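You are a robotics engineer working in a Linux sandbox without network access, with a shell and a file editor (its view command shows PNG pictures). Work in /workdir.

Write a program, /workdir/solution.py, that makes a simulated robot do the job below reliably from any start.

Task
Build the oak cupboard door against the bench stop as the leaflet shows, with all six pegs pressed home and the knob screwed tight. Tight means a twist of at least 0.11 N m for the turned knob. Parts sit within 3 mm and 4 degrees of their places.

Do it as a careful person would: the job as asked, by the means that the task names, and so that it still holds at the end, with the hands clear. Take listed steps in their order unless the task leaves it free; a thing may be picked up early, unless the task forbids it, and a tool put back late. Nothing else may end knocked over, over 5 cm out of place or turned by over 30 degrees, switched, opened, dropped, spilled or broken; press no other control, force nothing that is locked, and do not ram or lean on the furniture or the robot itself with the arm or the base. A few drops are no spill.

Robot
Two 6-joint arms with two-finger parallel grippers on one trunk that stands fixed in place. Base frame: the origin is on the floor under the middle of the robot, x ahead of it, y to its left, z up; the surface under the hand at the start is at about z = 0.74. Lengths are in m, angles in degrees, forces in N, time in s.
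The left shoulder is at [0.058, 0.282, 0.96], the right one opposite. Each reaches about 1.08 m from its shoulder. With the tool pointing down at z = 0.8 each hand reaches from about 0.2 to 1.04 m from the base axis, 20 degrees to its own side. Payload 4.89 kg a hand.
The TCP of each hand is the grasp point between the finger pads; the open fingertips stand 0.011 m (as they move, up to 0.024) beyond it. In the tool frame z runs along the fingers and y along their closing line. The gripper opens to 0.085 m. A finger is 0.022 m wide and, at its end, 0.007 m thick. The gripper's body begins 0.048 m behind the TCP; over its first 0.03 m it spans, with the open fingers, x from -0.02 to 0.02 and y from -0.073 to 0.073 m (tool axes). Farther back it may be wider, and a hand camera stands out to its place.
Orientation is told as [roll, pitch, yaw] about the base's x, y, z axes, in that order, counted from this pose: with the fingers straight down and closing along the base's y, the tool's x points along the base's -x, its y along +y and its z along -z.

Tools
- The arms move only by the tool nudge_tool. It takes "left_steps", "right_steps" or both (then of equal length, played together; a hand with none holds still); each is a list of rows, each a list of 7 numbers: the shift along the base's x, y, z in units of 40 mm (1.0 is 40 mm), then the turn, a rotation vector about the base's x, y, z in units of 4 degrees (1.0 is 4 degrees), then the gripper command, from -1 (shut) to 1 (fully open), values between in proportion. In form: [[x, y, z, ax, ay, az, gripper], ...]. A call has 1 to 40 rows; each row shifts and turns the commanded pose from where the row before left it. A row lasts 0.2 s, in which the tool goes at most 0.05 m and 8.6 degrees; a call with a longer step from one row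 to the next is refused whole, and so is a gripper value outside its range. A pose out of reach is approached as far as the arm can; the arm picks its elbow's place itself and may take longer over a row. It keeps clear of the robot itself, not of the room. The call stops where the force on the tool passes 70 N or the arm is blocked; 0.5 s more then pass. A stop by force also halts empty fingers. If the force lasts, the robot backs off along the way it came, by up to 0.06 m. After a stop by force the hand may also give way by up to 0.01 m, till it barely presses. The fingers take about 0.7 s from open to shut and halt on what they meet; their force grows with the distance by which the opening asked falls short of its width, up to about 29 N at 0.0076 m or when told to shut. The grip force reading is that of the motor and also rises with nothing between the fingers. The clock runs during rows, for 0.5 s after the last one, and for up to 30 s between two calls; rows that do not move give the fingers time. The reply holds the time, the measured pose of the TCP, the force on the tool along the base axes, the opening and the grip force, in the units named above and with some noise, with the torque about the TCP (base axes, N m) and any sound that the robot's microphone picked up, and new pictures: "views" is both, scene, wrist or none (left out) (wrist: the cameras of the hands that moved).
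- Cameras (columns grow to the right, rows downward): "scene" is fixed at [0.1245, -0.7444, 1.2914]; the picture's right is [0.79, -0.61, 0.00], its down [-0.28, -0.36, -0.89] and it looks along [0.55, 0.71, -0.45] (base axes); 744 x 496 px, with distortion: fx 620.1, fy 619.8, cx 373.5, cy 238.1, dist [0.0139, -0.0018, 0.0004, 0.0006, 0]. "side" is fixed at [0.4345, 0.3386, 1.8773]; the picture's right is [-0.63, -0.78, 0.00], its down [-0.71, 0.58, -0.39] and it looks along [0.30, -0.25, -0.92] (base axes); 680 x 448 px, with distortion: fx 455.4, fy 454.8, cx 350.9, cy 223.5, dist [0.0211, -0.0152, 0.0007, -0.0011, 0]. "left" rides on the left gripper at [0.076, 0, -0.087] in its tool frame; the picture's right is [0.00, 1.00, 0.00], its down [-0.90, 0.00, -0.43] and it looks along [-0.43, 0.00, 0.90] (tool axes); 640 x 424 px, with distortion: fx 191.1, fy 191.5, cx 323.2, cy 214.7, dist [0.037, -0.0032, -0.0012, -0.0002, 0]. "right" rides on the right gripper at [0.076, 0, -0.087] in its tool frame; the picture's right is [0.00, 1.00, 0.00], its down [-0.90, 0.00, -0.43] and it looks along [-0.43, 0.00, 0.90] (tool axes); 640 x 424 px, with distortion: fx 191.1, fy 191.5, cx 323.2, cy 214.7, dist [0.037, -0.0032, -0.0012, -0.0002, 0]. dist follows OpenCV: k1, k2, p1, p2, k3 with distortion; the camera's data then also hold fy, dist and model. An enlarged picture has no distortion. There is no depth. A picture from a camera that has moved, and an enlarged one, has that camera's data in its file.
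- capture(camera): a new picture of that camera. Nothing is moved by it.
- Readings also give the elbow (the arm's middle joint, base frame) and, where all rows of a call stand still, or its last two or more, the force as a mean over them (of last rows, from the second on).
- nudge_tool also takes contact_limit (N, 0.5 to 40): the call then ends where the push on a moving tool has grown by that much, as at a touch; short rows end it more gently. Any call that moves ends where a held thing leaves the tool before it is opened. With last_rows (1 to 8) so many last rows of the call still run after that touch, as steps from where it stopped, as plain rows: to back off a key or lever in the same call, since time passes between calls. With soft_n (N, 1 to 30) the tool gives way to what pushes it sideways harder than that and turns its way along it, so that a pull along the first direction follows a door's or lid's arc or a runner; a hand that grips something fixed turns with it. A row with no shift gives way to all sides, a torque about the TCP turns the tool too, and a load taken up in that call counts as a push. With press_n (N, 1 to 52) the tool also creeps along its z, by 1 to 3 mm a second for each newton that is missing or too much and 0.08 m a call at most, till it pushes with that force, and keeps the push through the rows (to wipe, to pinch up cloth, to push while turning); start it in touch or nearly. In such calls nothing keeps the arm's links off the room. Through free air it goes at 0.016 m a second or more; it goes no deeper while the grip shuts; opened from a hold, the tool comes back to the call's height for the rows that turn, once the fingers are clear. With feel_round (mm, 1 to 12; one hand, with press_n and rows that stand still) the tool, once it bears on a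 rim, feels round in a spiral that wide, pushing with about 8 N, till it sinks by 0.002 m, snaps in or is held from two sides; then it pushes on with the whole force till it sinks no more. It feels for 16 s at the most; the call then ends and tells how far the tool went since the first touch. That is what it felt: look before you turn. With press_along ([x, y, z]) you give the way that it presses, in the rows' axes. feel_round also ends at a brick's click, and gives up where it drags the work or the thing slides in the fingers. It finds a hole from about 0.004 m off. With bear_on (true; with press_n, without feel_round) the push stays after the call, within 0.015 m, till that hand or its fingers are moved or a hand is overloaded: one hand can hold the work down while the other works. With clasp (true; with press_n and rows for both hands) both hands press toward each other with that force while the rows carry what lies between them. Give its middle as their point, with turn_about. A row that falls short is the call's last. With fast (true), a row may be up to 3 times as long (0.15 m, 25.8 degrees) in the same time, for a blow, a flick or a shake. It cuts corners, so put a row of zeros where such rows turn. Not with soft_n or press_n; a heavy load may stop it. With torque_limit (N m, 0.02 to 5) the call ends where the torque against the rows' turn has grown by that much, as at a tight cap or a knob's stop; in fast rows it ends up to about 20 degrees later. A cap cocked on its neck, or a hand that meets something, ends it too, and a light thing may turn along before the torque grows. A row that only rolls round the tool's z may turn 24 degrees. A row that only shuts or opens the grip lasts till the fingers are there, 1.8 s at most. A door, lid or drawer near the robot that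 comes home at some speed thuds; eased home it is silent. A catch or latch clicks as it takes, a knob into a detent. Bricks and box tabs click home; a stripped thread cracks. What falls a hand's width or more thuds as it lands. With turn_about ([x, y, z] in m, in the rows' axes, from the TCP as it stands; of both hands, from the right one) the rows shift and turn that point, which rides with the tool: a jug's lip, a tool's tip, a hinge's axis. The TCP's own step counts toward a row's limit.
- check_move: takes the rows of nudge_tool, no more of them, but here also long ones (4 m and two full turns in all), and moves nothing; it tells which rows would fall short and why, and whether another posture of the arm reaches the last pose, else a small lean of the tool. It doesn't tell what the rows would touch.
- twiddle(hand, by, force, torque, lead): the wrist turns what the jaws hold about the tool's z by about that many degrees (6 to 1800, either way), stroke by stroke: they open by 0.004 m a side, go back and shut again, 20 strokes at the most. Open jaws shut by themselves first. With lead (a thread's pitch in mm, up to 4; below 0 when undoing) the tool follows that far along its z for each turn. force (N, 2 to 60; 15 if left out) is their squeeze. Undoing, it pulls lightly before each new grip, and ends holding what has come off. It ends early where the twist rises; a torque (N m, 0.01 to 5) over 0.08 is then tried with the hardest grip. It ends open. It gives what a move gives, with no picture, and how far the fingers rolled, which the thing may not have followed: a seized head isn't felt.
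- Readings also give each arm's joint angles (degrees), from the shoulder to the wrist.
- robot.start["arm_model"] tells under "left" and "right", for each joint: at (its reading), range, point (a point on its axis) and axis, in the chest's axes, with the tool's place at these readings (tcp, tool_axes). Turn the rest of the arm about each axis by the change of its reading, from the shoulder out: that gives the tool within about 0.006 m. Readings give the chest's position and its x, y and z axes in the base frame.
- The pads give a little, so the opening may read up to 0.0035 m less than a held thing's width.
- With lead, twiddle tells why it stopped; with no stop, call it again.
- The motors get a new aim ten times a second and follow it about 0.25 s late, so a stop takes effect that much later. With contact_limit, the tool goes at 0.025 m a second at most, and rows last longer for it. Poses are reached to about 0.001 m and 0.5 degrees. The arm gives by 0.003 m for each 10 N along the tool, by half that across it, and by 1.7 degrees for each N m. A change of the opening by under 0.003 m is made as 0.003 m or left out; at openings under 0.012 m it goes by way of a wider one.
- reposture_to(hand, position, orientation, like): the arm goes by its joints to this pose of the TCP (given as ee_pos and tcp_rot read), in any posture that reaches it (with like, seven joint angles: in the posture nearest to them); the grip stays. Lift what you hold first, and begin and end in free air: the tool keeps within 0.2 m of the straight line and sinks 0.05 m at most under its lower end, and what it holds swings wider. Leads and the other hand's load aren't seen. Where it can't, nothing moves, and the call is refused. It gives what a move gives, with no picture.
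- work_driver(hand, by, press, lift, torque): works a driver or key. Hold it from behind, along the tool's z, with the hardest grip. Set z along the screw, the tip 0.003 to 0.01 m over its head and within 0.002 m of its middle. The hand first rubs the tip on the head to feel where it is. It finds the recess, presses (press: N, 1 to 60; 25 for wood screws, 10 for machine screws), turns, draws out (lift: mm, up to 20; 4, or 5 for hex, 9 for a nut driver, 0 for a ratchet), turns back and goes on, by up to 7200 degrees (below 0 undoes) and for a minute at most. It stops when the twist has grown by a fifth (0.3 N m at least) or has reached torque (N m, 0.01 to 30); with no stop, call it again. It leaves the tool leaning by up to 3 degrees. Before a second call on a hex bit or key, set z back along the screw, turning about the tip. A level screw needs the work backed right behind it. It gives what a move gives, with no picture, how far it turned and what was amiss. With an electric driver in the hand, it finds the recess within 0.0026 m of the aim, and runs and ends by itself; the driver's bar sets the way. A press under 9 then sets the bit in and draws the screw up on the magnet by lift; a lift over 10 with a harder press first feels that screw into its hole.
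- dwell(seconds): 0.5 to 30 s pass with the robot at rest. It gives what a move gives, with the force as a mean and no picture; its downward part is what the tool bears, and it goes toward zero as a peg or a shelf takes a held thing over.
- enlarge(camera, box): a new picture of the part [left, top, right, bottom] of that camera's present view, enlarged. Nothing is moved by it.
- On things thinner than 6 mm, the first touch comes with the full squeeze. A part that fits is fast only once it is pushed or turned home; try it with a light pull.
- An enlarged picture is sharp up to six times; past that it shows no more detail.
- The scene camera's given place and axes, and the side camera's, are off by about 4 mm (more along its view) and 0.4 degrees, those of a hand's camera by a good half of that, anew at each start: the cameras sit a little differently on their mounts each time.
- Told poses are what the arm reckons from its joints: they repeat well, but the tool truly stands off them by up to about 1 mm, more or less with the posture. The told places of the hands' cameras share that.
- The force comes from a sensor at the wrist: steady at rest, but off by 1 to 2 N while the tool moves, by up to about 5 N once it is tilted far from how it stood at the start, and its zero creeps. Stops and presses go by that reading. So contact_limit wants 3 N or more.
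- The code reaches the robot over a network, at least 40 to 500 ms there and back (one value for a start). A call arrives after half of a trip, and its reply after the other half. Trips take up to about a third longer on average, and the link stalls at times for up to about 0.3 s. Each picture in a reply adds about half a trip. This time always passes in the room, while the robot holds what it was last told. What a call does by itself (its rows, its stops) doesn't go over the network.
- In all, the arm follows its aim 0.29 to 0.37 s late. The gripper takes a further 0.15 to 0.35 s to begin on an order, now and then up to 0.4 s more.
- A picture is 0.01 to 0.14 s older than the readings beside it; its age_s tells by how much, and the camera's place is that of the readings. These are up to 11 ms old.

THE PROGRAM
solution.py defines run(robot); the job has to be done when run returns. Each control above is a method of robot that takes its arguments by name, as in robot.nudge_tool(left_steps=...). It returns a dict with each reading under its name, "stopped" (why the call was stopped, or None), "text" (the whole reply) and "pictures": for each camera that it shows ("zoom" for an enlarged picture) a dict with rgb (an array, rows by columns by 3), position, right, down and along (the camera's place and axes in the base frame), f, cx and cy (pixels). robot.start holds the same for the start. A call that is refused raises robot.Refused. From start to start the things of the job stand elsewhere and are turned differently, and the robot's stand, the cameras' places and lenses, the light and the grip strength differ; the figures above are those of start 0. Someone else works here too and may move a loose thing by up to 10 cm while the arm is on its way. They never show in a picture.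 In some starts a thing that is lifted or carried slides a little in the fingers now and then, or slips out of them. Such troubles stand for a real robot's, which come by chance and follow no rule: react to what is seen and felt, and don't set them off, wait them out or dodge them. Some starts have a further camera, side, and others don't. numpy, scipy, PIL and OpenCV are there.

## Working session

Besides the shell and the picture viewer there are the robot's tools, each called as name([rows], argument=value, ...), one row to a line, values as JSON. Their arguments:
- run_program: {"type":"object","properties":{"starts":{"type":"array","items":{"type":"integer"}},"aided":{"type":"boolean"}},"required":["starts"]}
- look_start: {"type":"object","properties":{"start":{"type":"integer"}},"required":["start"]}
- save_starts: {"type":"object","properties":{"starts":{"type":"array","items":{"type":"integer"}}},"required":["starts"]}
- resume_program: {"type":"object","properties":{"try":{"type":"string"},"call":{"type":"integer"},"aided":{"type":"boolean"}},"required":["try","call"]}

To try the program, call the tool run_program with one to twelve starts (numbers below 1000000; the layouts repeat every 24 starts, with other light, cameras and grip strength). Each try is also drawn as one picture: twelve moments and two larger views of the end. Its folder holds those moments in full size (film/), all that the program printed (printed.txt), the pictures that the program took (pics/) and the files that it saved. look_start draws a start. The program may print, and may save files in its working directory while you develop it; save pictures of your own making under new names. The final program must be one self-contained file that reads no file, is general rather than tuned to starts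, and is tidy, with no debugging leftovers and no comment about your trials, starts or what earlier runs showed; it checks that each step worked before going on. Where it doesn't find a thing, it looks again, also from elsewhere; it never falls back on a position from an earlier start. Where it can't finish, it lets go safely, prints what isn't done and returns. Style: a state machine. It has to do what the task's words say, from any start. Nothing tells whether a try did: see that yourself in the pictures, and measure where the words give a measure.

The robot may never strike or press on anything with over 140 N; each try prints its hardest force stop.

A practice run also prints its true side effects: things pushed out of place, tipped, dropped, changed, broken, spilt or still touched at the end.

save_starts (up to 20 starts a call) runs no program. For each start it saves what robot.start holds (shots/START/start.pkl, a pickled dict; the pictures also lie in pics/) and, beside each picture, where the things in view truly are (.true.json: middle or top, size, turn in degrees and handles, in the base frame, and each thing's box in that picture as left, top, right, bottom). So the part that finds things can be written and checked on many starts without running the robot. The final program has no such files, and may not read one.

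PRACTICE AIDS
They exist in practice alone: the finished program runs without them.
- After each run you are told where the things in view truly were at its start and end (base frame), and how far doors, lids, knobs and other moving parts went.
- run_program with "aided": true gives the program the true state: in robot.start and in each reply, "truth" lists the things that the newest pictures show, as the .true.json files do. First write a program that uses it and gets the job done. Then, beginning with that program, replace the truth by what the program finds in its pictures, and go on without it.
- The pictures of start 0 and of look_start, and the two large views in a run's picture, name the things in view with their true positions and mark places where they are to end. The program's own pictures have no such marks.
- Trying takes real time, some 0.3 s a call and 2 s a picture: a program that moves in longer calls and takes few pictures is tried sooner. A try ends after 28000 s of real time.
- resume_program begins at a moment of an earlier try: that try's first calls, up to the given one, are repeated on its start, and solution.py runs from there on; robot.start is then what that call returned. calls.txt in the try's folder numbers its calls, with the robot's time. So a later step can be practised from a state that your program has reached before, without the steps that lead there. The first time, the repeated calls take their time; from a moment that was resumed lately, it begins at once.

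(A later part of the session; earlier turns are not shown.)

```bash
cd /workdir/dev; cat a_base.py b_view.py c_arm.py
```

```text
"""Builds the oak cupboard door against the bench stop.

The hand cameras map the bench and measure every part; a state machine works
through the leaflet's steps and checks each one by sight and by touch.
Lengths are in metres, angles in degrees, forces in newtons.
"""
import functools
import itertools
import math

import cv2
import numpy as np
from scipy import ndimage, optimize
from scipy.spatial.transform import Rotation

# ------------------------------------------------------------------ the kit
BENCH = 0.74                # height of the bench top
THICK = 0.021               # thickness of stiles, rails and boards
TOP = BENCH + THICK
WIDTH = 0.040               # their common width
TENON_TOP = 0.014           # upper face of tenons and tongues, over the bench
PITCH = 0.125               # from rail to rail
HOLE_IN = 0.015             # from a joint's face to its peg hole
HOLE_R = 0.0042
STILE_LEN = 0.290
STUD_AT = -0.0625           # the knob's stud, along the closing stile
RAIL_BODY, RAIL_LEN, TENON_WIDE = 0.1212, 0.178, 0.024
BOARD_BODY, BOARD_LEN = 0.084, 0.094
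RACK_LEN, RACK_WIDE = 0.125, 0.070
RACK_HOLES = [(u, v) for u in (-0.045, 0.0, 0.045) for v in (-0.021, 0.021)]
PEG_LEN, HEAD_LEN, HEAD_R, SHANK_R = 0.036, 0.016, 0.0063, 0.0038
KNOB_R, KNOB_HIGH = 0.013, 0.025

UP = np.array([0.0, 0.0, 1.0])


# ------------------------------------------------------------------ geometry
def wrap(angle, period=360.0):
    return (angle + period / 2) % period - period / 2


def heading(yaw):
    return np.array([math.cos(math.radians(yaw)), math.sin(math.radians(yaw)), 0.0])


def turn(rotvec):
    return cv2.Rodrigues(np.radians(np.array(rotvec, float)))[0]


def turn_between(start, end):
    return Rotation.from_matrix(end[:3, :3] @ start[:3, :3].T).as_rotvec(degrees=True)


def unit(vectors):
    return vectors / (np.linalg.norm(vectors, axis=-1, keepdims=True) + 1e-12)


def frame(origin=(0, 0, 0), axes=None):
    pose = np.eye(4)
    pose[:3, 3] = origin
    if axes is not None:
        pose[:3, :3] = axes
    return pose


def flat(x, y, yaw, z=BENCH):
    """The frame of something that lies level."""
    return frame((x, y, z), turn((0, 0, yaw)))


def nudged(pose, change):
    """The pose shifted and turned in its own axes."""
    return pose @ frame(change[:3], turn(change[3:]))


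def apply(pose, points):
    return np.asarray(points, float) @ pose[:3, :3].T + pose[:3, 3]


def inverse(pose):
    return frame(-pose[:3, :3].T @ pose[:3, 3], pose[:3, :3].T)


def yaw_of(pose):
    return math.degrees(math.atan2(pose[1, 0], pose[0, 0]))


def box(pose, u0, u1, v0, v1):
    """A rectangle of the pose's own plane, seen from above."""
    return apply(pose, [(u0, v0, 0), (u1, v0, 0), (u1, v1, 0), (u0, v1, 0)])[:, :2]


# ------------------------------------------------------------------ pictures
FULL_GAP = 0.085
FINGER_WIDE, FINGER_THICK = 0.022, 0.007


def finger_tip(gap):
    """How far the fingertips stand beyond the TCP at this opening."""
    return math.sqrt(0.058 ** 2 - (gap / 2 - 0.006) ** 2) - 0.0341


class View:
    """A picture of a hand camera; its pose follows that camera's calibration."""

    def __init__(self, picture, hand):
        self.rgb = np.asarray(picture["rgb"], np.uint8)
        self.f = float(picture["f"])
        self.centre = np.array([picture["cx"], picture["cy"]], float)
        axes = np.stack([picture["right"], picture["down"], picture["along"]], 1)
        self.told = frame(picture["position"], Rotation.from_matrix(axes).as_matrix())
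        self.hand, self.told_tool, self.gap = hand, hand.told_pose, hand.gap

    @property
    def pose(self):
        return frame(self.hand.offset) @ nudged(self.told, self.hand.mount)

    @property
    def tool(self):
        return frame(self.hand.offset) @ self.told_tool

    @property
    def eye(self):
        return self.pose[:3, 3]

    def red(self):
        return cv2.GaussianBlur(self.rgb[..., 0].astype(np.float32), (0, 0), 0.8)

    def tint(self):
        """Two measures of colour that shading leaves alone: how purple and how warm."""
        r, g, b = cv2.split(np.log(cv2.GaussianBlur(self.rgb.astype(np.float32), (0, 0), 1.0) + 4))
        return np.dstack([r + b - 2 * g, r - b])

    def walnut(self):
        """About 100 on the dark wood of pegs and knob, and 0 on bench and oak."""
        purple, warm = cv2.split(self.tint - self.hand.bench_tint)
        return 100 * np.clip(np.minimum(purple / 0.29, (warm - 0.1) / 0.46), -0.2, 1.1)

    def shade(self):
        """Like walnut, but also about 100 on dark wood that lies in the gripper's shadow."""
        light = cv2.GaussianBlur(self.rgb[..., 1].astype(np.float32), (0, 0), 0.8) / self.hand.bench_colour[1]
        return np.maximum(self.walnut, 100 * np.clip((0.62 - light) / 0.3, -0.2, 1.1))

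    def materials(self):
        """Layers that tell bench, oak, its lit upper faces, walnut and white paper."""
        purple, warm = cv2.split(self.tint - self.hand.bench_tint)
        bench = (np.abs(purple) < 0.11) & (np.abs(warm) < 0.2) & (self.red > 20)
        oak = (warm > 0.43) & (purple < 0.16) & (self.red > 15)
        light = self.red / np.median(self.red[bench] if bench.any() else self.red)
        paper = (purple > 0.11) & (np.abs(warm) < 0.25) & (light > 1.45)
        walnut = (self.walnut > 68) & (light < 1.9) & (self.red > 25)
        return np.dstack([bench, oak, oak & (light > 1.45), walnut, paper]).astype(np.float32)

    def project(self, points, pose=None):
        local = apply(inverse(self.pose if pose is None else pose), points)
        return self.f * local[..., :2] / np.maximum(local[..., 2:], 1e-3) + self.centre

    def inside(self, pixels, margin=2):
        rows, columns = self.rgb.shape[:2]
        return ((pixels[..., 0] > margin) & (pixels[..., 0] < columns - 1 - margin)
                & (pixels[..., 1] > margin) & (pixels[..., 1] < rows - 1 - margin))

    def behind_gripper(self, points):
        to_tool = inverse(self.tool)
        local, eye = apply(to_tool, points), apply(to_tool, self.eye)
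        hidden = np.zeros(local.shape[:-1], bool)
        for x in (0.0125, 0.0, -0.0125):
            share = (eye[0] - x) / np.maximum(eye[0] - local[..., 0], 1e-6)
            out = np.abs(eye[1] + share * (local[..., 1] - eye[1])) - self.gap / 2
            up = finger_tip(self.gap) - (eye[2] + share * (local[..., 2] - eye[2]))
            finger = (up > -0.002) & (out > -0.002) & (out < 0.010 + 1.5 * np.maximum(up - 0.012, 0))
            hidden |= (share < 1) & (finger | (up > 0.035))
        return hidden


def sample(image, pixels):
    pixels = pixels.astype(np.float32)
    return cv2.remap(image, pixels[..., 0], pixels[..., 1], cv2.INTER_LINEAR,
                     borderMode=cv2.BORDER_REPLICATE)


class Outline:
    """Named points on a part's edges, with each edge's direction and its way to the dark side."""

    def __init__(self, points, tangents, normals, names):
        self.points = np.array(points, float)
        self.tangents = np.broadcast_to(tangents, self.points.shape)
        self.normals = np.broadcast_to(normals, self.points.shape)
        self.names = np.broadcast_to(names, len(self.points))

    def arrays(self):
        return self.points, self.tangents, self.normals, self.names

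    def __add__(self, other):
        return Outline(*map(np.concatenate, zip(self.arrays(), other.arrays())))

    def where(self, keep):
        return Outline(*(a[keep] for a in self.arrays()))


def edge(name, start, end, z, step=0.0015):
    """A straight level edge; the bright face lies to its left."""
    start, end = np.array([*start, z]), np.array([*end, z])
    count = max(4, int(np.linalg.norm(end - start) / step))
    tangent = unit(end - start)
    return Outline(np.linspace(start, end, count + 2)[1:-1], tangent, np.cross(tangent, UP), name)


def ring(name, u, v, z, radius, sign):
    ways = np.array([heading(a) for a in range(0, 360, 15)])
    return Outline(np.array([u, v, z]) + radius * ways, np.cross(UP, ways), sign * ways, name)


def long_sides(length, width=WIDTH, z=THICK, step=0.003):
    u, v = length / 2, width / 2
    return edge("right", (-u, -v), (u, -v), z, step) + edge("left", (u, v), (-u, v), z, step)


def ends(length, width=WIDTH, z=THICK):
    u, v = length / 2, width / 2
    return edge("front", (u, -v), (u, v), z) + edge("back", (-u, v), (-u, -v), z)


class Oak:
    """The shape of an oak part: its x runs along it, from its middle on the bench."""
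    layer = "red"

    def __init__(self, body, length, width, outline, holes=(), hole_top=THICK):
        self.body, self.length, self.width, self.edges = body, length, width, outline
        for u, v in holes:
            self.edges += ring("hole", u, v, hole_top, HOLE_R, -1)

    def outline(self, eye):
        """The edges that the part's own body does not hide from the eye."""
        points = self.edges.points
        rise = (THICK - points[:, 2]) / (eye[2] - points[:, 2])
        crossing = points + rise[:, None] * (eye - points)
        return self.edges.where((points[:, 2] > THICK - 0.002)
                                | (np.abs(crossing[:, 0]) > self.body / 2 + 0.001))


class Turned:
    """The shape of a peg or the knob: its x runs from the middle of its head to its foot."""
    layer = "shade"

    def __init__(self, **profiles):
        ways = np.roll([heading(a) for a in range(0, 360, 12)], 1, axis=1)
        self.pieces = {name: np.concatenate([(x, 0, 0) + r * ways for x, r in profile])
                       for name, profile in profiles.items()}
        self.crown, self.foot = profiles["head"][0][0], profiles["stem"][-1][0]
        self.radius = max(r for _, r in profiles["head"])

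    def outline(self, eye):
        """The silhouette from the eye."""
        screen = np.linalg.svd(eye[None])[2][1:].T

        def shown(points):
            return (1e3 * (points - eye) @ screen / ((eye - points) @ unit(eye))[:, None]).astype(np.float32)

        hulls = {name: points[cv2.convexHull(shown(points), returnPoints=False)[:, 0]]
                 for name, points in self.pieces.items()}
        parts = []
        for name, hull in hulls.items():
            loop = np.vstack([hull, hull[:1]])
            run = np.r_[0, np.cumsum(np.linalg.norm(np.diff(shown(loop), axis=0), axis=1))]
            steps = np.linspace(0, run[-1], 60, endpoint=False)
            points = np.stack([np.interp(steps, run, loop[:, k]) for k in range(3)], 1)
            tangents = unit(np.roll(points, -1, 0) - np.roll(points, 1, 0))
            normals = unit(np.cross(tangents, points - eye))
            normals *= np.sign(np.sum(normals * (points - hull.mean(0)), 1))[:, None]
            other = shown(next(h for key, h in hulls.items() if key != name))
            free = [cv2.pointPolygonTest(other, p.tolist(), True) < -6 for p in shown(points)]
            parts.append(Outline(points, tangents, normals, name).where(free))
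        return sum(parts[1:], parts[0])


STILE_HOLES = [(k * PITCH, HOLE_IN - WIDTH / 2) for k in (-1, 0, 1)]
SHAPES = {
    # A stile's mortises open to its right side.
    "stile": Oak(STILE_LEN, STILE_LEN, WIDTH,
                 long_sides(STILE_LEN, step=0.005) + ends(STILE_LEN), STILE_HOLES),
    "rail": Oak(RAIL_BODY, RAIL_LEN, WIDTH,
                long_sides(RAIL_BODY) + ends(RAIL_LEN, TENON_WIDE - 0.005, TENON_TOP),
                [(k * (RAIL_BODY / 2 + HOLE_IN), 0) for k in (-1, 1)], TENON_TOP),
    "board": Oak(BOARD_BODY, BOARD_LEN, WIDTH,
                 long_sides(BOARD_BODY - 0.004, WIDTH - 0.001, THICK - 0.0005, 0.002)
                 + ends(BOARD_LEN, WIDTH - 0.006, TENON_TOP)),
    "rack": Oak(RACK_LEN, RACK_LEN, RACK_WIDE,
                long_sides(RACK_LEN, RACK_WIDE) + ends(RACK_LEN, RACK_WIDE)),
    "peg": Turned(head=[(-0.008, 0.0047), (-0.0065, 0.0066), (0.008, 0.0066)],
                  stem=[(0.008, 0.0039), (0.0225, 0.0039), (0.028, 0.002)]),
    "knob": Turned(head=[(-0.009, 0.004), (-0.0077, 0.0088), (-0.004, 0.0137), (0.0034, 0.0137),
                         (0.01, 0.0074)],
                   stem=[(0.01, 0.0074), (0.02, 0.0074)]),
}


class Edges:
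    """For each point of a shape's outline, the nearby pixel where the picture drops most."""

    def __init__(self, view, shape, pose, reach):
        outline = shape.outline(apply(inverse(pose), view.eye))
        points = apply(pose, outline.points)
        at = view.project(points)
        shown = view.inside(at, 4) & ~view.behind_gripper(points)
        self.view, self.outline = view, outline.where(shown)
        points, at = points[shown], at[shown]
        tangent = unit(view.project(points + 1e-4 * self.outline.tangents @ pose[:3, :3].T) - at)
        outward = (view.project(points + 1e-4 * self.outline.normals @ pose[:3, :3].T) - at) / 1e-4
        across = tangent[:, ::-1] * (1, -1)
        stretch = np.sum(outward * across, 1)
        self.across, self.stretch = across * np.sign(stretch)[:, None], np.abs(stretch) + 1e-6
        self.pixel, self.good = at, np.zeros(len(at), bool)
        if len(at):
            self.search(getattr(view, shape.layer), tangent, np.clip(reach * self.stretch, 2.5, 80))

    def search(self, image, tangent, span):
        steps = np.arange(-2 * math.ceil(span.max()) - 4, 2 * math.ceil(span.max()) + 5) / 2
        line = self.pixel[:, None] + steps[None, :, None] * self.across[:, None]
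        profile = sum(sample(image, line + k * tangent[:, None]) for k in (-1, 0, 1)) / 3
        drop = -ndimage.gaussian_filter1d(profile, 1.5, axis=1, order=1)
        near = np.abs(steps)[None] / span[:, None]
        score = drop * np.where(near <= 1, 1 - 0.35 * near ** 2, 0) * self.view.inside(line)
        best, index = np.clip(score.argmax(1), 1, len(steps) - 2), np.arange(len(span))
        before, peak, after = (drop[index, best + k] for k in (-1, 0, 1))
        fraction = 0.5 * (before - after) / np.minimum(before - 2 * peak + after, -1e-6)
        inner = profile[index, np.maximum(best - 6, 0)]
        self.good = (peak >= np.maximum(before, after)) & (peak > 0.8 + 0.012 * inner)
        self.pixel = self.pixel + (steps[best] + 0.5 * np.clip(fraction, -1, 1))[:, None] * self.across

    def misfit(self, pose):
        """How far each outline point lies from its edge in the picture, in metres."""
        at = self.view.project(apply(pose, self.outline.points))
        return np.sum((at - self.pixel) * self.across, 1) / self.stretch


def robust_solve(residuals, spread, scale, start):
    """Least squares that ignores outliers; an unknown with a spread of 0 stays as it is."""
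    spread, x = np.asarray(spread, float), np.array(start, float)
    free = np.flatnonzero(spread)
    for _ in range(5):
        r = residuals(x)
        jacobian = np.stack([(residuals(x + 1e-3 * spread * np.eye(len(x))[k]) - r) / 1e-3
                             for k in free], 1)
        weight = 1 / (1 + (r / scale) ** 2) ** 2 / scale ** 2
        normal = jacobian.T @ (jacobian * weight[:, None]) + np.eye(len(free))
        slope = jacobian.T @ (r * weight) + x[free] / spread[free]
        x[free] -= np.linalg.solve(normal, slope) * spread[free]
    return x


LEVEL = (0.01, 0.01, 0, 0, 0, 10)


class Fit:
    """A shape moved onto the edges in the pictures, and how much of it matches there."""

    def __init__(self, views, shape, pose, reach=0.005, spread=LEVEL):
        change = np.zeros(6)
        for limit in (reach, reach, max(reach / 2, 0.0015), 0.0015, 0.001):
            found = [Edges(view, shape, nudged(pose, change), limit) for view in views]
            if sum(f.good.sum() for f in found) < 10:
                break
            change = robust_solve(
                lambda x: np.concatenate([f.misfit(nudged(pose, x))[f.good] for f in found]),
                spread, limit / 2, change)
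        self.pose = nudged(pose, change)
        self.names = np.concatenate([f.outline.names for f in found])
        self.hit = np.concatenate([
            f.good & (np.abs(f.misfit(self.pose)) < np.maximum(6e-4, 1 / f.stretch)) for f in found])

    def share(self, *names):
        chosen = np.isin(self.names, names) if names else np.ones(len(self.names), bool)
        return float(self.hit[chosen].mean()) if chosen.sum() >= 4 else 0.0


# ------------------------------------------------------------------ the arms
FINGERS_DOWN = np.diag([-1.0, 1.0, -1.0])
CAMERA_ON_TOOL = frame((0.076, 0, -0.087), Rotation.from_matrix(
    [[0, -0.9026, -0.4305], [1, 0, 0], [0, -0.4305, 0.9026]]).as_matrix())
LENS_F, LENS_CENTRE, PICTURE = 191.1, np.array([323.2, 214.7]), np.array([640, 424])


class Trouble(Exception):
    """A step did not go as it should; the state machine decides what follows."""


class Aim:
    """A tool pose. The yaw is not wrapped, so that it tells the wrist's way round. A tilt
    points the fingers away from the camera's side, a lean along their closing line."""

    def __init__(self, point, yaw=0.0, tilt=0.0, lean=0.0):
        self.point = np.array(point, float)
        self.yaw, self.tilt, self.lean = float(yaw), float(tilt), float(lean)

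    @property
    def angles(self):
        return np.array([self.yaw, self.tilt, self.lean])

    def axes(self):
        return (turn((0, 0, self.yaw)) @ turn((0, -self.tilt, 0))
                @ turn((self.lean, 0, 0)) @ FINGERS_DOWN)

    @property
    def pose(self):
        return frame(self.point, self.axes)

    def moved(self, shift):
        return Aim(self.point + shift, *self.angles)

    def raised(self, height):
        return self.moved(height * UP)

    def at_height(self, z):
        return self.raised(z - self.point[2])

    def towards(self, other, share):
        return Aim(self.point + share * (other.point - self.point),
                   *(self.angles + share * (other.angles - self.angles)))

    @staticmethod
    def of(pose, near_yaw):
        axes = pose[:3, :3] @ FINGERS_DOWN
        yaw = math.degrees(math.atan2(axes[1, 0], axes[0, 0]))
        return Aim(pose[:3, 3], near_yaw + wrap(yaw - near_yaw), math.degrees(math.asin(axes[2, 0])),
                   math.degrees(math.atan2(axes[2, 1], axes[2, 2])))

    @staticmethod
    def placing(local, point, *angles):
        """The aim that brings a point of the tool frame to a point of the room."""
        return Aim(np.asarray(point) - Aim((0, 0, 0), *angles).axes @ local, *angles)

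    @staticmethod
    def camera_at(point, *angles):
        return Aim.placing(CAMERA_ON_TOOL[:3, 3], point, *angles)


class Hand:
    """One arm with its gripper and camera."""

    def __init__(self, robot, readings, name):
        self.robot, self.readings, self.name = robot, readings, name
        self.side = 1 if name == "left" else -1
        self.base = np.array(readings["chest position"]) + (0.06, 0.42 * self.side, 0)
        self.mount = np.zeros(6)            # how the camera sits off its told place
        self.offset = np.zeros(3)           # how the tool stands off its told place
        self.bench_tint = np.zeros(2, np.float32)
        self.opening = min(self.gap, FULL_GAP)
        self.commanded = self.told_pose

    def read(self, what):
        return self.readings[f"{self.name}_{what}"]

    @property
    def told_pose(self):
        axes = Rotation.from_euler("xyz", self.read("tcp_rot"), degrees=True).as_matrix()
        return frame(self.read("ee_pos"), axes @ FINGERS_DOWN)

    @property
    def pose(self):
        return frame(self.offset) @ self.told_pose

    @property
    def aim(self):
        joints = self.read("joint angles")
        return Aim.of(self.pose, self.side * (joints[6] - joints[0]))

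    @property
    def gap(self):
        return self.read("finger_gap")

    @property
    def force(self):
        return np.array(self.read("wrist_force"))

    def wrist(self, aim):
        """The arm's swing, its first wrist joint's place and the way from there to the next."""
        centre = aim.point - 0.242 * aim.axes[:, 2] - self.base
        swing = math.degrees(math.atan2(centre[1], centre[0])
                             + self.side * math.asin(0.134 / max(math.hypot(*centre[:2]), 0.2)))
        (x, y, z), (lx, ly, _) = aim.axes[:, 2], heading(swing + 90)
        return swing, centre, np.array([-z * ly, z * lx, x * ly - y * lx])

    def slack(self, aim):
        """How much room the arm has left at this aim, in metres; below 0 it cannot get there."""
        swing, centre, link = self.wrist(aim)
        size = math.sqrt(link @ link)
        if size < 0.4:
            return -1.0
        link = link / size
        roll = math.degrees(math.atan2(-aim.axes[:, 1] @ link, -aim.axes[:, 0] @ link))
        roll = aim.yaw - swing + wrap(roll - aim.yaw + swing)
        joint = centre - 0.1 * link
        stretch = math.hypot(joint @ heading(swing), joint[2])
        return min(0.808 - stretch, stretch - 0.24, (167 - abs(roll)) * 0.002)

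    def reaches(self, *aims):
        return all(self.slack(aim) >= 0 for aim in aims)

    def rows(self, path, speed, still, count=None):
        """Rows from the commanded pose through the aims, eased at both ends of each leg."""
        grip = 2 * self.opening / FULL_GAP - 1
        last = frame(self.offset) @ self.commanded
        aims, rows = [Aim.of(last, self.aim.yaw), *path], []
        for a, b in zip(aims, aims[1:]):
            cost = max(np.linalg.norm(b.point - a.point) / (0.2 * speed),
                       np.linalg.norm(b.angles - a.angles) / 7.5, 1e-6)
            sizes = np.ones(count or math.ceil(cost + (cost > 2)))
            if len(sizes) > 3 and not count:
                sizes[[0, -1]] = 0.5
            for share in np.cumsum(sizes) / sizes.sum():
                pose = a.towards(b, share).pose
                rows.append([*((pose[:3, 3] - last[:3, 3]) / 0.04).tolist(),
                             *(turn_between(last, pose) / 4).tolist(), grip])
                last = pose
        return rows + [[0.0] * 6 + [grip]] * still

    def note(self, reply, rows=()):
        """Takes in a reply and keeps track of the commanded pose, which the robot does not tell."""
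        self.readings.update({k: v for k, v in reply.items() if k != "pictures"})
        now, sent = self.told_pose, self.commanded
        for row in rows:
            sent = frame(sent[:3, 3] + 0.04 * np.array(row[:3]), turn(4 * np.array(row[3:6])) @ sent[:3, :3])
        shift, spin = now[:3, 3] - sent[:3, 3], turn_between(sent, now)
        if reply["stopped"] or not rows:
            trust = 1.0
        elif np.linalg.norm(self.force) > 6:
            trust = 0.0
        else:
            trust = 0.35 if np.linalg.norm(shift) < 0.002 and np.linalg.norm(spin) < 1 else 1.0
        self.commanded = frame(sent[:3, 3] + trust * shift, turn(trust * spin) @ sent[:3, :3])
        return reply["stopped"]

    def play(self, rows, **options):
        for first in range(0, len(rows), 40):
            part = rows[first:first + 40]
            reply = self.robot.nudge_tool(**{f"{self.name}_steps": part}, views="none", **options)
            if self.note(reply, () if "press_n" in options else part):
                return reply["stopped"]
            if "out of reach" in reply["text"]:
                raise Trouble(f"the {self.name} arm fell short")
        return None

    def move(self, *path, speed=0.22, still=1, **options):
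        """Goes through the aims; gives the reason if the move was stopped."""
        return self.play(self.rows(path, speed, still), **options)

    def set_gap(self, gap):
        self.opening = min(max(gap, 0.0), FULL_GAP)
        return self.play(self.rows([], 1, 1))

    def look(self, points, least_zoom=1.0):
        """An enlarged picture that just holds the points."""
        camera = nudged(self.pose @ CAMERA_ON_TOOL, self.mount)
        local = apply(inverse(camera), np.reshape(points, (-1, 3)))
        pixels = LENS_F * local[:, :2] / np.maximum(local[:, 2:], 0.01) + LENS_CENTRE
        pixels = np.clip(pixels, 0, PICTURE)
        low, high = pixels.min(0), pixels.max(0)
        size = PICTURE * np.clip(((high - low) / PICTURE).max(), 1 / 6, 1 / least_zoom)
        corner = np.clip((low + high - size) / 2, 0, PICTURE - size)
        return self.enlarge([*corner, *(corner + size)])

    def enlarge(self, part):
        reply = self.robot.enlarge(camera=self.name, box=[int(round(v)) for v in part])
        return View(reply["pictures"]["zoom"], self)
```

```bash
cd /workdir/dev; cat ecommon.py e12.py devlog.py kv.py tr.sh t2.py t3.py; cat ../tr.py
```

```text
import pickle
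def setup(robot):
    rd=dict(robot.start); L=Hand(robot,rd,'left'); R=Hand(robot,rd,'right')
    L.mount=np.array([2.08e-3,1.29e-3,-6.82e-3,0.072,-0.028,-0.096]); R.mount=np.array([2.95e-3,2.11e-3,1.98e-3,0.177,-0.183,-0.009])
    # stile frame: x=-Y, y=+X
    L.offset=np.array([-0.00114,-0.00192,0.0007]); R.offset=np.array([0.00014,-0.00107,0.0001])
    return L,R
DOOR=flat(0.809,0.049,0)
def draw(v,shape,pose,name):
    im=v.rgb.copy(); o=shape.outline(apply(inverse(pose),v.eye)); P=apply(pose,o.points); hid=v.behind_gripper(P)
    for p,hd in zip(v.project(P),hid):
        if abs(p).max()<5000: cv2.circle(im,(int(p[0]*16),int(p[1]*16)),16,(255,0,0) if hd else (0,255,0),-1,shift=4)
    cv2.imwrite(name+'.png',im[...,::-1])
def show(p): return f'{p[0,3]*1000:.1f} {p[1,3]*1000:.1f} {p[2,3]*1000:.1f} yaw {yaw_of(p):.2f} pitch {np.degrees(np.arcsin(p[2,0])):.1f}'
def corners(pose,l,w): return apply(pose,[(u*l/2,v*w/2,THICK) for u in(-1,1) for v in(-1,1)])
N=[0]
def measure(h,kind,pose,reach=0.005,spread=LEVEL):
    s=SHAPES[kind]; v=h.look(corners(pose,s.length+0.02,s.width+0.02),1.3); f=Fit([v],s,pose,reach,spread); N[0]+=1
    draw(v,s,f.pose,f'm{N[0]:02d}'); print('fit',N[0],kind,show(inverse(DOOR)@f.pose),{str(n):round(f.share(n),2) for n in np.unique(f.names)}); return f.pose
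GZ=BENCH+0.003+finger_tip(0.04)
def pick(h,kind,pose,yaw,off=0):
    h.opening=0.05
    h.move(h.aim.at_height(0.86),Aim((*pose[:2,3],0.84),yaw),still=2)
    pose=measure(h,kind,pose)
    a=Aim((*apply(pose,(off,0,0))[:2],GZ),yaw+wrap(yaw_of(pose)-yaw,180))
    h.move(a.raised(0.03)); h.move(a,contact_limit=5,still=0); h.set_gap(0)
    held=inverse(h.pose)@flat(*apply(a.pose,(0,0,0))[:2]-off*heading(yaw_of(pose))[:2],a.yaw+round(wrap(yaw_of(pose)-a.yaw)/180)*180)
    return held
def place_aim(h,held,target,near): return Aim.of(target@inverse(held),near)
def level(p): return flat(p[0,3],p[1,3],yaw_of(p))
def keep(name,v,**k):
    pickle.dump(dict(rgb=v.rgb,f=v.f,centre=v.centre,pose=v.pose,tool=v.tool,gap=v.gap,**k),open(name+'.pkl','wb')); cv2.imwrite(name+'.png',v.rgb[...,::-1])

def rail_in(h,pose,yaw,Y):
    held=pick(h,'rail',pose,yaw)
    t=DOOR@flat(-RAIL_LEN/2-0.005,Y,0,0); a=place_aim(h,held,t,0)
    h.move(h.aim.raised(0.05),a.raised(0.05),a.raised(0.008))
    h.move(a.raised(-0.003),contact_limit=5,still=0); h.move(still=2)
    p=measure(h,'rail',level(h.pose@held)); held=inverse(h.pose)@p
    a=place_aim(h,held,t,0); h.move(a.raised(0.0003))
    h.move(a.moved((0.040,0,0.0003)),contact_limit=10)
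    h.set_gap(0.06); h.move(h.aim.raised(0.06),still=2)
def board_in(h,pose,yaw,Y,row,errs=()):
    held=pick(h,'board',pose,yaw,0.024)
    y2=90*np.sign(yaw)
    t=DOOR@flat(-0.149,Y,y2,0); a=place_aim(h,held,t,y2)
    if h.move(h.aim.raised(0.045),a.raised(0.045),a.raised(0.02)): raise Trouble('lost')
    h.move(a.raised(-0.003),contact_limit=5,still=0); h.move(still=2)
    p=measure(h,'board',level(h.pose@held)); held=inverse(h.pose)@p
    a=place_aim(h,held,t,y2)
    for e in (*errs,0):
        h.move(a.moved((0,e,0)),a.moved((0.005,e,0)),speed=0.02,still=2)
        h.move(a.moved((0.014,e,0)),speed=0.02,still=3); print('e',e,show(inverse(DOOR)@h.pose@held),h.force,h.read('ft_torque'))
        if e: h.move(a.moved((0,e,0)),speed=0.02,still=1)
    goal=-0.02-0.04*row; part=min(goal-0.021,-0.07)
    h.move(a.moved((part+0.149,0,0)),contact_limit=8)
    h.set_gap(0.048); b=h.aim; h.move(b.raised(0.03)); h.opening=0; b=Aim((*apply(DOOR,(part-0.02-0.0135-0.005,Y,0))[:2],b.point[2]+0.002),y2); h.move(b.raised(0.03),still=4)
    h.move(b,contact_limit=5,still=0); h.move(b.moved((goal-part+0.012,0,0)),contact_limit=8)
    h.opening=0.085; h.move(h.aim.moved((-0.003,0,0.03)),Aim.camera_at(apply(DOOR,(goal-0.01,Y,0.17)),y2),still=2)
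    measure(h,'board',DOOR@flat(goal,Y,90,0))
def around(p,r): return np.asarray(p)+r*np.array(list(itertools.product((-1,1),repeat=3)))
def pegfit(h,pose,reach=0.004,spread=LEVEL,name=None):
    v=h.look(around(apply(pose,(0.01,0,0)),0.022)); N[0]+=1; keep(f'k{N[0]:02d}',v,part=pose)
    f=Fit([v],SHAPES['peg'],pose,reach,spread); draw(v,SHAPES['peg'],f.pose,f'm{N[0]:02d}')
    print('peg',N[0],show(inverse(DOOR)@f.pose),'in tool',np.round(apply(inverse(h.pose),f.pose[:3,3])*1000,1),np.round(h.pose[:3,:3].T@f.pose[:3,0],3),{str(n):round(f.share(n),2) for n in np.unique(f.names)}); return f.pose
def tint(h):
    v=h.enlarge([140,0,500,238]); h.bench_tint=np.median(v.tint.reshape(-1,2),0); print('tint',h.bench_tint)
def lying_in(h,x,y,tip,hole,yaw_in):
    pose=flat(*(np.array([x,y,0])-0.01*heading(tip))[:2],tip,BENCH+0.0065); yaw=wrap(tip+180)
    h.opening=0.024
    h.move(h.aim.at_height(0.86),Aim.camera_at(apply(pose,(0.01,0,0.17)),yaw),still=2); tint(h)
    pose=pegfit(h,pose); yaw=yaw+wrap(yaw_of(pose)+180-yaw)
    a=Aim.placing((-0.011,0,finger_tip(0.013)),(*apply(pose,(-0.0035,0,0))[:2],BENCH+0.001),yaw,-45)
    h.move(a.raised(0.05),a.raised(0.015),still=2); pose=pegfit(h,pose); yaw=yaw+wrap(yaw_of(pose)+180-yaw)
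    a=Aim.placing((-0.011,0,finger_tip(0.013)),(*apply(pose,(-0.0035,0,0))[:2],BENCH+0.001),yaw,-45)
    h.move(a.raised(-0.003),contact_limit=4,still=0); print('touch',h.aim.point-a.point); h.move(h.aim.raised(0.001),still=2); print('touch',h.aim.point-a.point)
    h.set_gap(0); held=inverse(h.pose)@pose; held[1,3]=0
    h.move(h.aim.raised(0.06),still=2); p=pegfit(h,h.pose@held,0.003,(0.003,0.001,0.002,0,5,2))
    b=Aim.placing(apply(held,(0.028,0,0)),hole,yaw_in,45)
    if h.move(h.aim.at_height(0.86),b.raised(0.06),b.raised(0.004),still=2): raise Trouble('lost')
    pegfit(h,h.pose@held,0.003,(0.003,0.001,0.002,0,5,2))
    for k in range(5):
        h.move(b.raised(-0.003*k-0.002),speed=0.02,still=3)
    pegfit(h,h.pose@held,0.003,(0.003,0.001,0.002,0,5,2))
    h.set_gap(0.024); h.move(h.aim.raised(0.03)); h.opening=0
    c=Aim((*hole[:2],0.79+finger_tip(0)),0); h.move(c.raised(0.02),still=2); h.move(c.raised(-0.02),contact_limit=4,still=0)
    h.play(h.rows([],1,15),press_n=40); print('top',h.aim.point[2]-finger_tip(0))
    h.move(h.aim.raised(0.05))
def run(robot):
    global DOOR
    L,R=setup(robot); h=R
    DOOR=DOOR@flat(0.0007,0.0008,0,0)
    L.move(Aim((0.75,0,0.86)),Aim((0.5,0.55,0.95)))
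    def tenons():
        h.opening=0.085; h.move(Aim.camera_at(apply(DOOR,(-0.12,0,0.22)),0),still=2)
        for Y in (-0.125,0,0.125): measure(h,'rail',DOOR@flat(-0.0606,Y,0,0),0.003)
    tenons()
    for Y in (0,0.125):
        h.opening=0.036; a=Aim((*apply(DOOR,(-0.139,Y,0))[:2],BENCH+0.003+finger_tip(0.024)),0)
        h.move(a.raised(0.035)); h.move(a,contact_limit=5); print(show(inverse(DOOR)@h.pose)); h.set_gap(0); h.set_gap(0.036); h.move(a.raised(0.035))
    tenons()
    held=pick(h,'stile',flat(0.5432,0.1005,90.6),90.6,0.035)
    t=DOOR@flat(-0.175,0,90,0); a=place_aim(h,held,t,90)
    if h.move(h.aim.raised(0.03),a.raised(0.03),a.raised(0.008)): raise Trouble('lost')
    h.move(a.raised(-0.003),contact_limit=5,still=0); h.move(still=2)
    p=measure(h,'stile',level(h.pose@held)); held=inverse(h.pose)@p
    a=place_aim(h,held,t,90)
    for e in (-0.003,0.003,-0.002,0.002,0):
        h.move(a.moved((0,e,0)),speed=0.02,still=2)
        h.move(a.moved((0.011,e,0)),speed=0.02,still=3); print('e',e,show(inverse(DOOR)@h.pose@held),h.force,h.read('ft_torque'))
        if e: h.move(a.moved((0,e,0)),speed=0.02,still=1)
    h.move(a.moved((0.014,0,0)),speed=0.02,still=1)
    h.set_gap(0.045); h.move(h.aim.raised(0.04)); h.opening=0.085
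    b=Aim((*apply(DOOR,(-0.197,0,0))[:2],BENCH+0.004+finger_tip(0.085)),0)
    h.move(b.raised(0.05)); h.move(b,contact_limit=5); h.move(b.moved((0.035,0,0)),contact_limit=15); print(show(inverse(DOOR)@h.pose))
    h.move(h.aim.moved((-0.003,0,0.04)),Aim.camera_at(apply(DOOR,(-0.14,0,0.24)),0),still=2); p=measure(h,'stile',DOOR@flat(-0.141,0,90,0))
    if abs((inverse(DOOR)@p)[0,3]+0.141)>0.002 or h.aim.point[2]<0.8: return
    stud=apply(p,(STUD_AT,0,THICK))
    h.opening=0.042
    k=np.array([0.9741,-0.1202,BENCH+0.020]); loc=(0,0,finger_tip(0.026)-0.008)
    a=Aim.placing(loc,k,0,20)
    h.move(a.moved((-0.05,0,0.06)),a.raised(0.04),still=2); keep('kn2',h.look(around(k,0.025))); h.move(a,contact_limit=4); h.set_gap(0); h.move(a.raised(0.03),still=2); keep('kn3',h.look(around(k+0.03*UP,0.025)))
    s=np.array([0.80,-0.25,k[2]]); b=Aim.placing(loc,s,0,20)
    if h.move(b.raised(0.03),b.raised(0.006)): raise Trouble('lost')
    h.move(b.raised(-0.003),contact_limit=3,still=0); h.set_gap(0.042); h.move(b.raised(0.04))
    a=Aim.placing(loc,s,0,0); h.move(a.raised(0.04),still=2); keep('kn4',h.look(around(s,0.025)));  h.move(a,contact_limit=4); h.set_gap(0)
    b=Aim.placing(loc,stud+0.020*UP,0,0)
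    if h.move(a.raised(0.045),b.raised(0.024),b.raised(0.014),still=2): raise Trouble('lost')
    keep('kn5',h.look(around(stud+0.02*UP,0.025)))
    h.move(b,contact_limit=4,still=0); print('over',h.aim.point-b.point); h.move(still=2); keep('kn6',h.look(around(stud+0.02*UP,0.025)))
    for k in range(3):
        r=robot.twiddle(hand=h.name,by=1800,force=15,torque=0.18,lead=1.0); h.note(r); print('over',h.aim.point-b.point,h.aim.yaw)
        keep(f'kn7{k}',h.look(around(stud+0.02*UP,0.025)))
        if 'tight' in r['text'] or 'twist' in r['text']: break
    h.opening=0.042; h.move(h.aim.raised(0.05))

# ---- dev only
import pickle as _pk, time as _tm
class _Logged:
    def __init__(s, robot):
        s._r = robot; s.start = robot.start; s.Refused = robot.Refused; s.n = 0; s.log = []; s.f = open('trace.txt', 'w')
    def __getattr__(s, name):
        fn = getattr(s._r, name)
        def call(**kw):
            t = _tm.time(); r = fn(**kw); s.n += 1
            o = {k: v for k, v in kw.items() if not k.endswith('_steps') and k != 'views'}
            line = f'#{s.n} {name} {o}'
            for h in ('left', 'right'):
                if h + '_steps' in kw or kw.get('hand') == h:
                    if h + '_steps' in kw:
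                        a = np.array(kw[h + '_steps']); line += f' {h[0].upper()} n{len(a)} d{np.round(a[:, :3].sum(0) * 40, 1).tolist()} g{a[-1, 6]:.2f}'
                    line += f" -> {r[h + '_ee_pos']} {r[h + '_tcp_rot']} F{r[h + '_wrist_force']} T{r[h + '_ft_torque']} gap {r[h + '_finger_gap']} gf {r[h + '_gripper_force']}"
            if 'time' in r: line += f" t={r['time']}"
            if r.get('stopped'): line += f" STOP {r['stopped']}"
            extra = [l for l in r['text'].split('\n') if not l.startswith(('time', 'left_', 'right_', 'chest', 'left joints', 'right joints')) and 'times; it has' not in l]
            if extra: line += ' || ' + ' / '.join(extra)
            s.f.write(line + f' ({_tm.time() - t:.1f}s)\n'); s.f.flush()
            s.log.append((s.n, name, kw, {k: v for k, v in r.items() if k != 'pictures'}))
            return r
        return call
_run = run
_print = print
def run(robot):
    global print
    L = _Logged(robot)
    def print(*a):
        L.f.write('>> ' + ' '.join(str(x) for x in a) + '\n'); L.f.flush()
    try:
        _run(L)
    finally:
        _pk.dump(L.log, open('log.pkl', 'wb'))
import pickle,sys,numpy as np,cv2
exec(open('/workdir/dev/a_base.py').read()); exec(open('/workdir/dev/b_view.py').read())
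class FH:
    offset=np.zeros(3); mount=np.zeros(6); bench_tint=np.zeros(2,'f')
def load(fn):
    d=pickle.load(open(fn,'rb')); v=View.__new__(View); v.rgb=d['rgb']; v.f=d['f']; v.centre=d['centre']; v.told=d['pose']; v.told_tool=d['tool']; v.gap=d['gap']; v.hand=FH(); v.d=d; return v
def rect(v,pose,z,U,V,s=10000,grid=0.005):
    u,w=np.meshgrid(np.arange(U[0],U[1],1/s),np.arange(V[1],V[0],-1/s))
    P=apply(pose,np.stack([u,w,np.full_like(u,z)],-1)); im=cv2.remap(v.rgb,*[a.astype('f') for a in np.moveaxis(v.project(P),-1,0)],cv2.INTER_CUBIC)
    im=np.clip((im/255.)**0.7*255,0,255).astype('u1').copy()
    if grid:
        for a in np.arange(np.ceil(U[0]/grid)*grid,U[1],grid):
            x=int(round((a-U[0])*s)); cv2.line(im,(x,0),(x,12),(255,0,0),1); cv2.putText(im,f'{a*1000:.0f}',(x-10,24),0,0.35,(255,255,0),1)
            for y in range(0,im.shape[0],10): im[y,min(x,im.shape[1]-1)]=(255,0,0)
        for a in np.arange(np.ceil(V[0]/grid)*grid,V[1],grid):
            y=int(round((V[1]-a)*s)); cv2.putText(im,f'{a*1000:.0f}',(2,y),0,0.35,(255,255,0),1)
            im[min(y,im.shape[0]-1),::10]=(255,0,0)
    return im
#!/bin/bash
# usage: tr.sh rundir [from] [to]
grep -v ' enlarge ' /workdir/runs/$1/trace.txt | sed -e 's/nudge_tool //; s/{} //; s/ || stopped in row.*(\([0-9.]*s\))/ (\1)/; s/STOP stopped in row \([0-9]*\) ([a-z]* hand): the force on the tool changed by as much as was asked; the commanded pose now lies on the row.s line, as far along as the tool got/TOUCH/; s/, /,/g; s/ T\[[^]]*\]//; s/ ([0-9.]*s)$//; s/.contact_limit.: /cl/' | awk -v a=${2:-0} -v b=${3:-99999} '/^#/{n=substr($1,2)+0} n>=a&&n<=b' | cut -c1-${W:-260}
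import pickle,numpy as np,cv2,glob,sys
from lib0 import *
def mosaic(views,z=0.761,res=0.001):
    xs=np.arange(1.15,0.35,-res);ys=np.arange(0.75,-0.75,-res)
    Xg,Yg=np.meshgrid(xs,ys,indexing='ij');P=np.stack([Xg,Yg,np.full_like(Xg,z)],-1)
    best=np.full(Xg.shape,9.);out=np.zeros(Xg.shape+(3,),np.float32)
    for p in views:
        uv=proj(p,P).astype(np.float32);H,W=p['rgb'].shape[:2]
        ok=(uv[...,0]>1)&(uv[...,0]<W-2)&(uv[...,1]>1)&(uv[...,1]<H-2)
        im=p['rgb'].astype(np.float32)
        g=(im[...,1]>im[...,0]*1.08)&(im[...,1]>im[...,2]*0.93)&(im[...,1]>25)
        med=np.median(im[g],0); print(med,g.mean().round(2),end=' | ')
        d=np.hypot(Xg-p['position'][0],Yg-p['position'][1]); m=ok&(d<best)
        o=cv2.remap(im*(np.array([70,90,84])/med).astype(np.float32),uv[...,0],uv[...,1],cv2.INTER_LINEAR)
        out[m]=o[m];best[m]=d[m]
    print()
    return np.clip(out,0,255).astype(np.uint8)
ims=[]
for s in (25,26):
    V=[pickle.load(open(f,'rb')) for f in sorted(glob.glob(f'../runs/005_start{s}/sv*.pkl'))]
    ims.append(mosaic(V))
cv2.imwrite('/tmp/a.jpg',np.vstack(ims)[...,::-1])
import pickle,sys
exec(open('a_base.py').read()+open('b_view.py').read())
class H: mount=np.zeros(6)
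for name in('left','right'):
    h=H(); h.mount=np.zeros(6)
    V=[]
    D=pickle.load(open(f'../runs/006_start0/cal_{name}.pkl','rb'))
    for rgb,f,c,told,tp,j in D:
        V.append(View(dict(rgb=rgb,f=f,cx=c[0],cy=c[1],right=told[:3,0],down=told[:3,1],along=told[:3,2],position=told[:3,3]),h))
    pose0=flat(0.829,0.049,-90); O=OUTLINES['stile']; x=np.zeros(12)
    for reach in (0.008,0.006,0.003,0.0015,0.001):
        F=[find_edges(v,O,nudged(pose0,x[6:]),reach) for v in V]
        res=lambda x:np.concatenate([misfit(f,nudged(pose0,x[6:]),nudged(f['view'].told,x[:6]))[f['good']] for f in F])
        x=robust_solve(res,[0.005]*3+[0.5]*3+[0.02,0.02,0.003,0,0,5],reach/2,x); h.mount=x[:6]
        print(name,np.round(x[:3]*1000,2),np.round(x[3:6],3),np.round(x[6:9]*1000,2),np.round(x[11],3),'rms',np.round(np.median(abs(res(x)))*1000,3))
    P=nudged(pose0,x[6:])
    for v,f in zip(V,F):
        p,m=fit([v],O,P,0.001)
        r=misfit(f,p)
        print('  view',np.round((p[:3,3]-P[:3,3])*1000,2),round(yaw_of(p)-yaw_of(P),2),'share',round(m.share(),2),{str(n):round(float(np.median(r[f['good']&(O.names==n)])*1000),2) for n in np.unique(O.names) if (f['good']&(O.names==n)).sum()>3})
import json,glob
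def truth(s):
    out={}
    for f in glob.glob(f'shots/{s}/pics/*.true.json'):
        for t in json.load(open(f))['things']:
            out[(t['name'],tuple(t.get('centre',t.get('top',[]))))]=t
    return sorted(out.values(),key=lambda t:t['name'])
if __name__=='__main__':
    from collections import Counter
    names=Counter()
    for s in range(24):
        T=truth(s)
        print(s,dict(Counter(t['name'] for t in T)), 'standing',sum(1 for t in T if t['name']=='joint peg' and t['tilt']<10))
        for t in T:
            if t['name'] not in('tongued board','joint peg','end rail','middle rail'): print('     ',{k:v for k,v in t.items() if k!='box'})
            names[(t['name'],tuple(t['size']),t['tilt'])]+=1
    print(names)
```

View /workdir/start0/pics/000_scene.png

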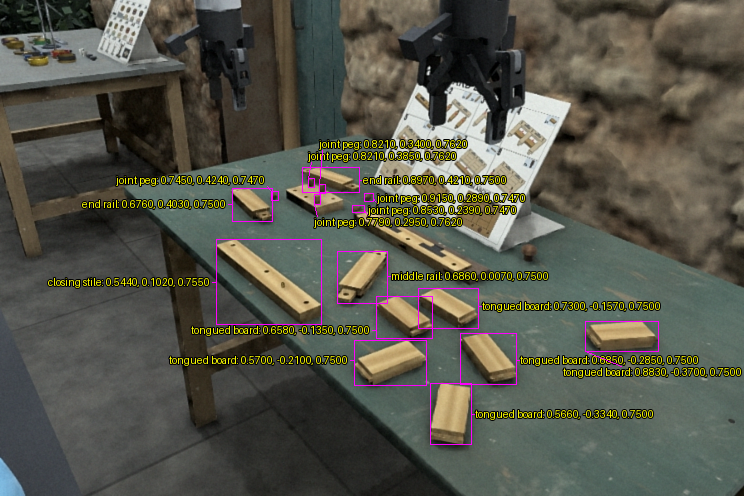

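View /workdir/start0/pics/000_side.png

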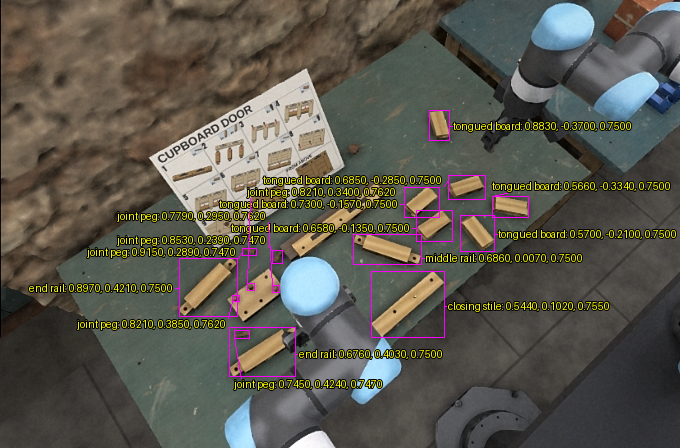

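```bash
cd /workdir/dev; ls ../runs; ./tr.sh 020_start0 2>/dev/null | tail -32
```

```text
003_start0
004_start0
005_start24
005_start25
005_start26
005_start27
006_start0
007_start0
008_start0
009_start0
010_start0
011_start0
012_start0
013_start0
014_start0
015_start0
016_start0
017_start0
018_start0
019_start0
020_start0
>> e 0 -163.6 -0.2 -0.1 yaw 90.04 pitch -0.0 [-0.4 -0.1 -1.9] [0.07,-0.04,-0.01]
#43 R n2 d[2.9,0.1,0.0] g-1.00 -> [0.649,0.0859,0.765] [0.0,-0.1,90.0] F[-0.3,0.1,-1.6] gap 0.04 gf 28.3 t=529.8
#44 R n1 d[0.0,0.0,0.0] g0.06 -> [0.6491,0.0858,0.7648] [0.0,-0.2,89.8] F[-0.2,-0.3,-0.1] gap 0.0451 gf 0.0 t=531.6
#45 R n2 d[0.1,0.1,39.9] g0.06 -> [0.6491,0.0859,0.8047] [0.0,-0.2,89.8] F[0.1,0.1,-0.8] gap 0.0451 gf 0.0 t=533.1
#46 R n14 d[-36.5,-35.0,0.1] g1.00 -> [0.6134,0.0505,0.8047] [-0.1,-0.5,-0.2] F[-0.2,0.5,0.1] gap 0.0851 gf 0.0 t=537.0
#47 {cl5} R n3 d[-0.3,0.1,-49.9] g1.00 -> [0.613,0.0507,0.7549] [0.2,0.0,-0.2] F[-0.5,0.7,0.0] gap 0.0851 gf 0.1 t=540.4
#48 {cl15} R n2 d[34.8,0.1,-0.0] g1.00 -> [0.638,0.0508,0.7548] [0.2,0.2,0.0] F[-2.4,-0.1,-0.3] gap 0.0851 gf 0.1 t=543.0 TOUCH
>> -171.6 -0.1 14.9 yaw 180.00 pitch 0.2
#49 R n8 d[107.6,0.1,138.1] g1.00 -> [0.7455,0.0509,0.8921] [0.2,0.3,0.0] F[-0.4,0.4,-0.4] gap 0.0851 gf 0.0 t=545.8
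>> fit 9 stile -141.6 -0.2 0.0 yaw 90.00 pitch 0.0 {'back': 1.0,'front': 1.0,'hole': 0.96,'left': 0.95,'right': 0.84}
#51 R n11 d[223.1,-170.0,-78.2] g-0.01 -> [0.9686,-0.1187,0.8146] [-0.2,-20.2,0.2] F[-0.2,0.3,-0.2] gap 0.0425 gf 0.0 t=549.8
#53 {cl4} R n2 d[0.0,-0.2,-40.1] g-0.01 -> [0.9688,-0.119,0.7746] [-0.2,-20.2,0.2] F[0.3,0.8,-0.5] gap 0.0425 gf 0.0 t=553.5
#54 R n1 d[0.0,0.0,0.0] g-1.00 -> [0.9687,-0.1189,0.7749] [0.0,-20.0,0.1] F[-0.3,0.6,0.3] gap 0.0278 gf 28.4 t=556.1
#55 R n3 d[-0.0,-0.1,29.8] g-1.00 -> [0.9687,-0.1189,0.8045] [0.0,-20.0,0.1] F[0.1,0.6,-1.0] gap 0.0278 gf 28.4 t=557.8
#57 R n8 d[-174.1,-129.9,-24.0] g-1.00 -> [0.7944,-0.2497,0.7804] [0.0,-19.8,-0.3] F[-0.9,1.0,-0.7] gap 0.0278 gf 29.3 t=561.3
#58 {cl3} R n1 d[0.1,0.3,-9.0] g-1.00 -> [0.7954,-0.2486,0.775] [0.0,-19.9,-0.3] F[-0.3,0.4,0.1] gap 0.0278 gf 28.5 t=562.9 TOUCH
#59 R n1 d[0.0,0.0,0.0] g-0.01 -> [0.7953,-0.2486,0.775] [0.0,-19.9,-0.3] F[-0.4,0.3,-0.2] gap 0.0425 gf 0.0 t=564.4
#60 R n2 d[-0.8,-0.3,39.4] g-0.01 -> [0.7944,-0.2491,0.8143] [0.0,-20.1,0.2] F[-0.2,0.6,-1.1] gap 0.0425 gf 0.0 t=565.9
#61 R n6 d[5.4,0.1,1.0] g-0.01 -> [0.7994,-0.2487,0.8154] [-0.1,0.0,0.2] F[-0.8,0.4,-0.3] gap 0.0425 gf 0.1 t=568.3
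#63 {cl4} R n2 d[0.2,-0.1,-40.0] g-0.01 -> [0.7995,-0.2488,0.7751] [-0.1,-0.1,0.2] F[-0.1,0.0,0.4] gap 0.0425 gf 0.1 t=571.9
#64 R n1 d[0.0,0.0,0.0] g-1.00 -> [0.7995,-0.2489,0.7752] [-0.1,-0.1,0.2] F[-0.2,0.0,0.7] gap 0.0278 gf 28.8 t=574.4
#65 R n13 d[-131.7,237.1,35.1] g-1.00 -> [0.6683,-0.0118,0.8101] [0.2,0.1,-0.3] F[-0.1,-0.2,-0.1] gap 0.0266 gf 28.7 t=578.1
#67 {cl4} R n1 d[-0.1,0.0,-13.9] g-1.00 -> [0.6685,-0.0121,0.8045] [0.2,0.1,-0.3] F[-0.1,0.1,0.4] gap 0.0266 gf 28.8 t=580.5 TOUCH
>> over [ 0.00053357 -0.0003081   0.00812396]
#68 R n2 d[0.0,0.0,0.0] g-1.00 -> [0.6685,-0.012,0.8045] [0.2,0.1,-0.3] F[-0.3,-0.1,0.4] gap 0.0266 gf 28.7 t=582.0
#70 twiddle {'hand': 'right','by': 1800,'force': 15,'torque': 0.18,'lead': 1.0} -> [0.6686,-0.0121,0.8016] [0.3,0.0,49.8] F[-0.1,-0.1,0.3] gap 0.0 gf 23.0 t=604.6 STOP the grip shut on nothing || heard: thud / fingers rolled: 130.0 / strokes: 2 / stopped: the 
>> over [ 0.00063357 -0.0003081   0.00522396] 49.8
#72 twiddle {'hand': 'right','by': 1800,'force': 15,'torque': 0.18,'lead': 1.0} -> [0.6686,-0.0121,0.8016] [0.3,0.0,49.8] F[0.0,0.0,0.1] gap 0.0 gf 23.5 t=608.0 STOP the jaws are shut,and hold nothing || fingers rolled: 0.0 / strokes: 0 / stopped: the jaws are
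>> over [ 0.00063357 -0.0003081   0.00522396] 49.8
#74 twiddle {'hand': 'right','by': 1800,'force': 15,'torque': 0.18,'lead': 1.0} -> [0.6686,-0.0121,0.8016] [0.3,0.0,49.8] F[-0.1,-0.1,0.1] gap 0.0 gf 23.2 t=611.4 STOP the jaws are shut,and hold nothing || fingers rolled: 0.0 / strokes: 0 / stopped: the jaws a
>> over [ 0.00063357 -0.0003081   0.00522396] 49.8
#76 R n3 d[0.0,0.0,50.0] g-0.01 -> [0.6683,-0.0118,0.852] [0.2,-0.1,49.8] F[0.0,0.2,-0.8] gap 0.0422 gf 0.1 t=613.9
```

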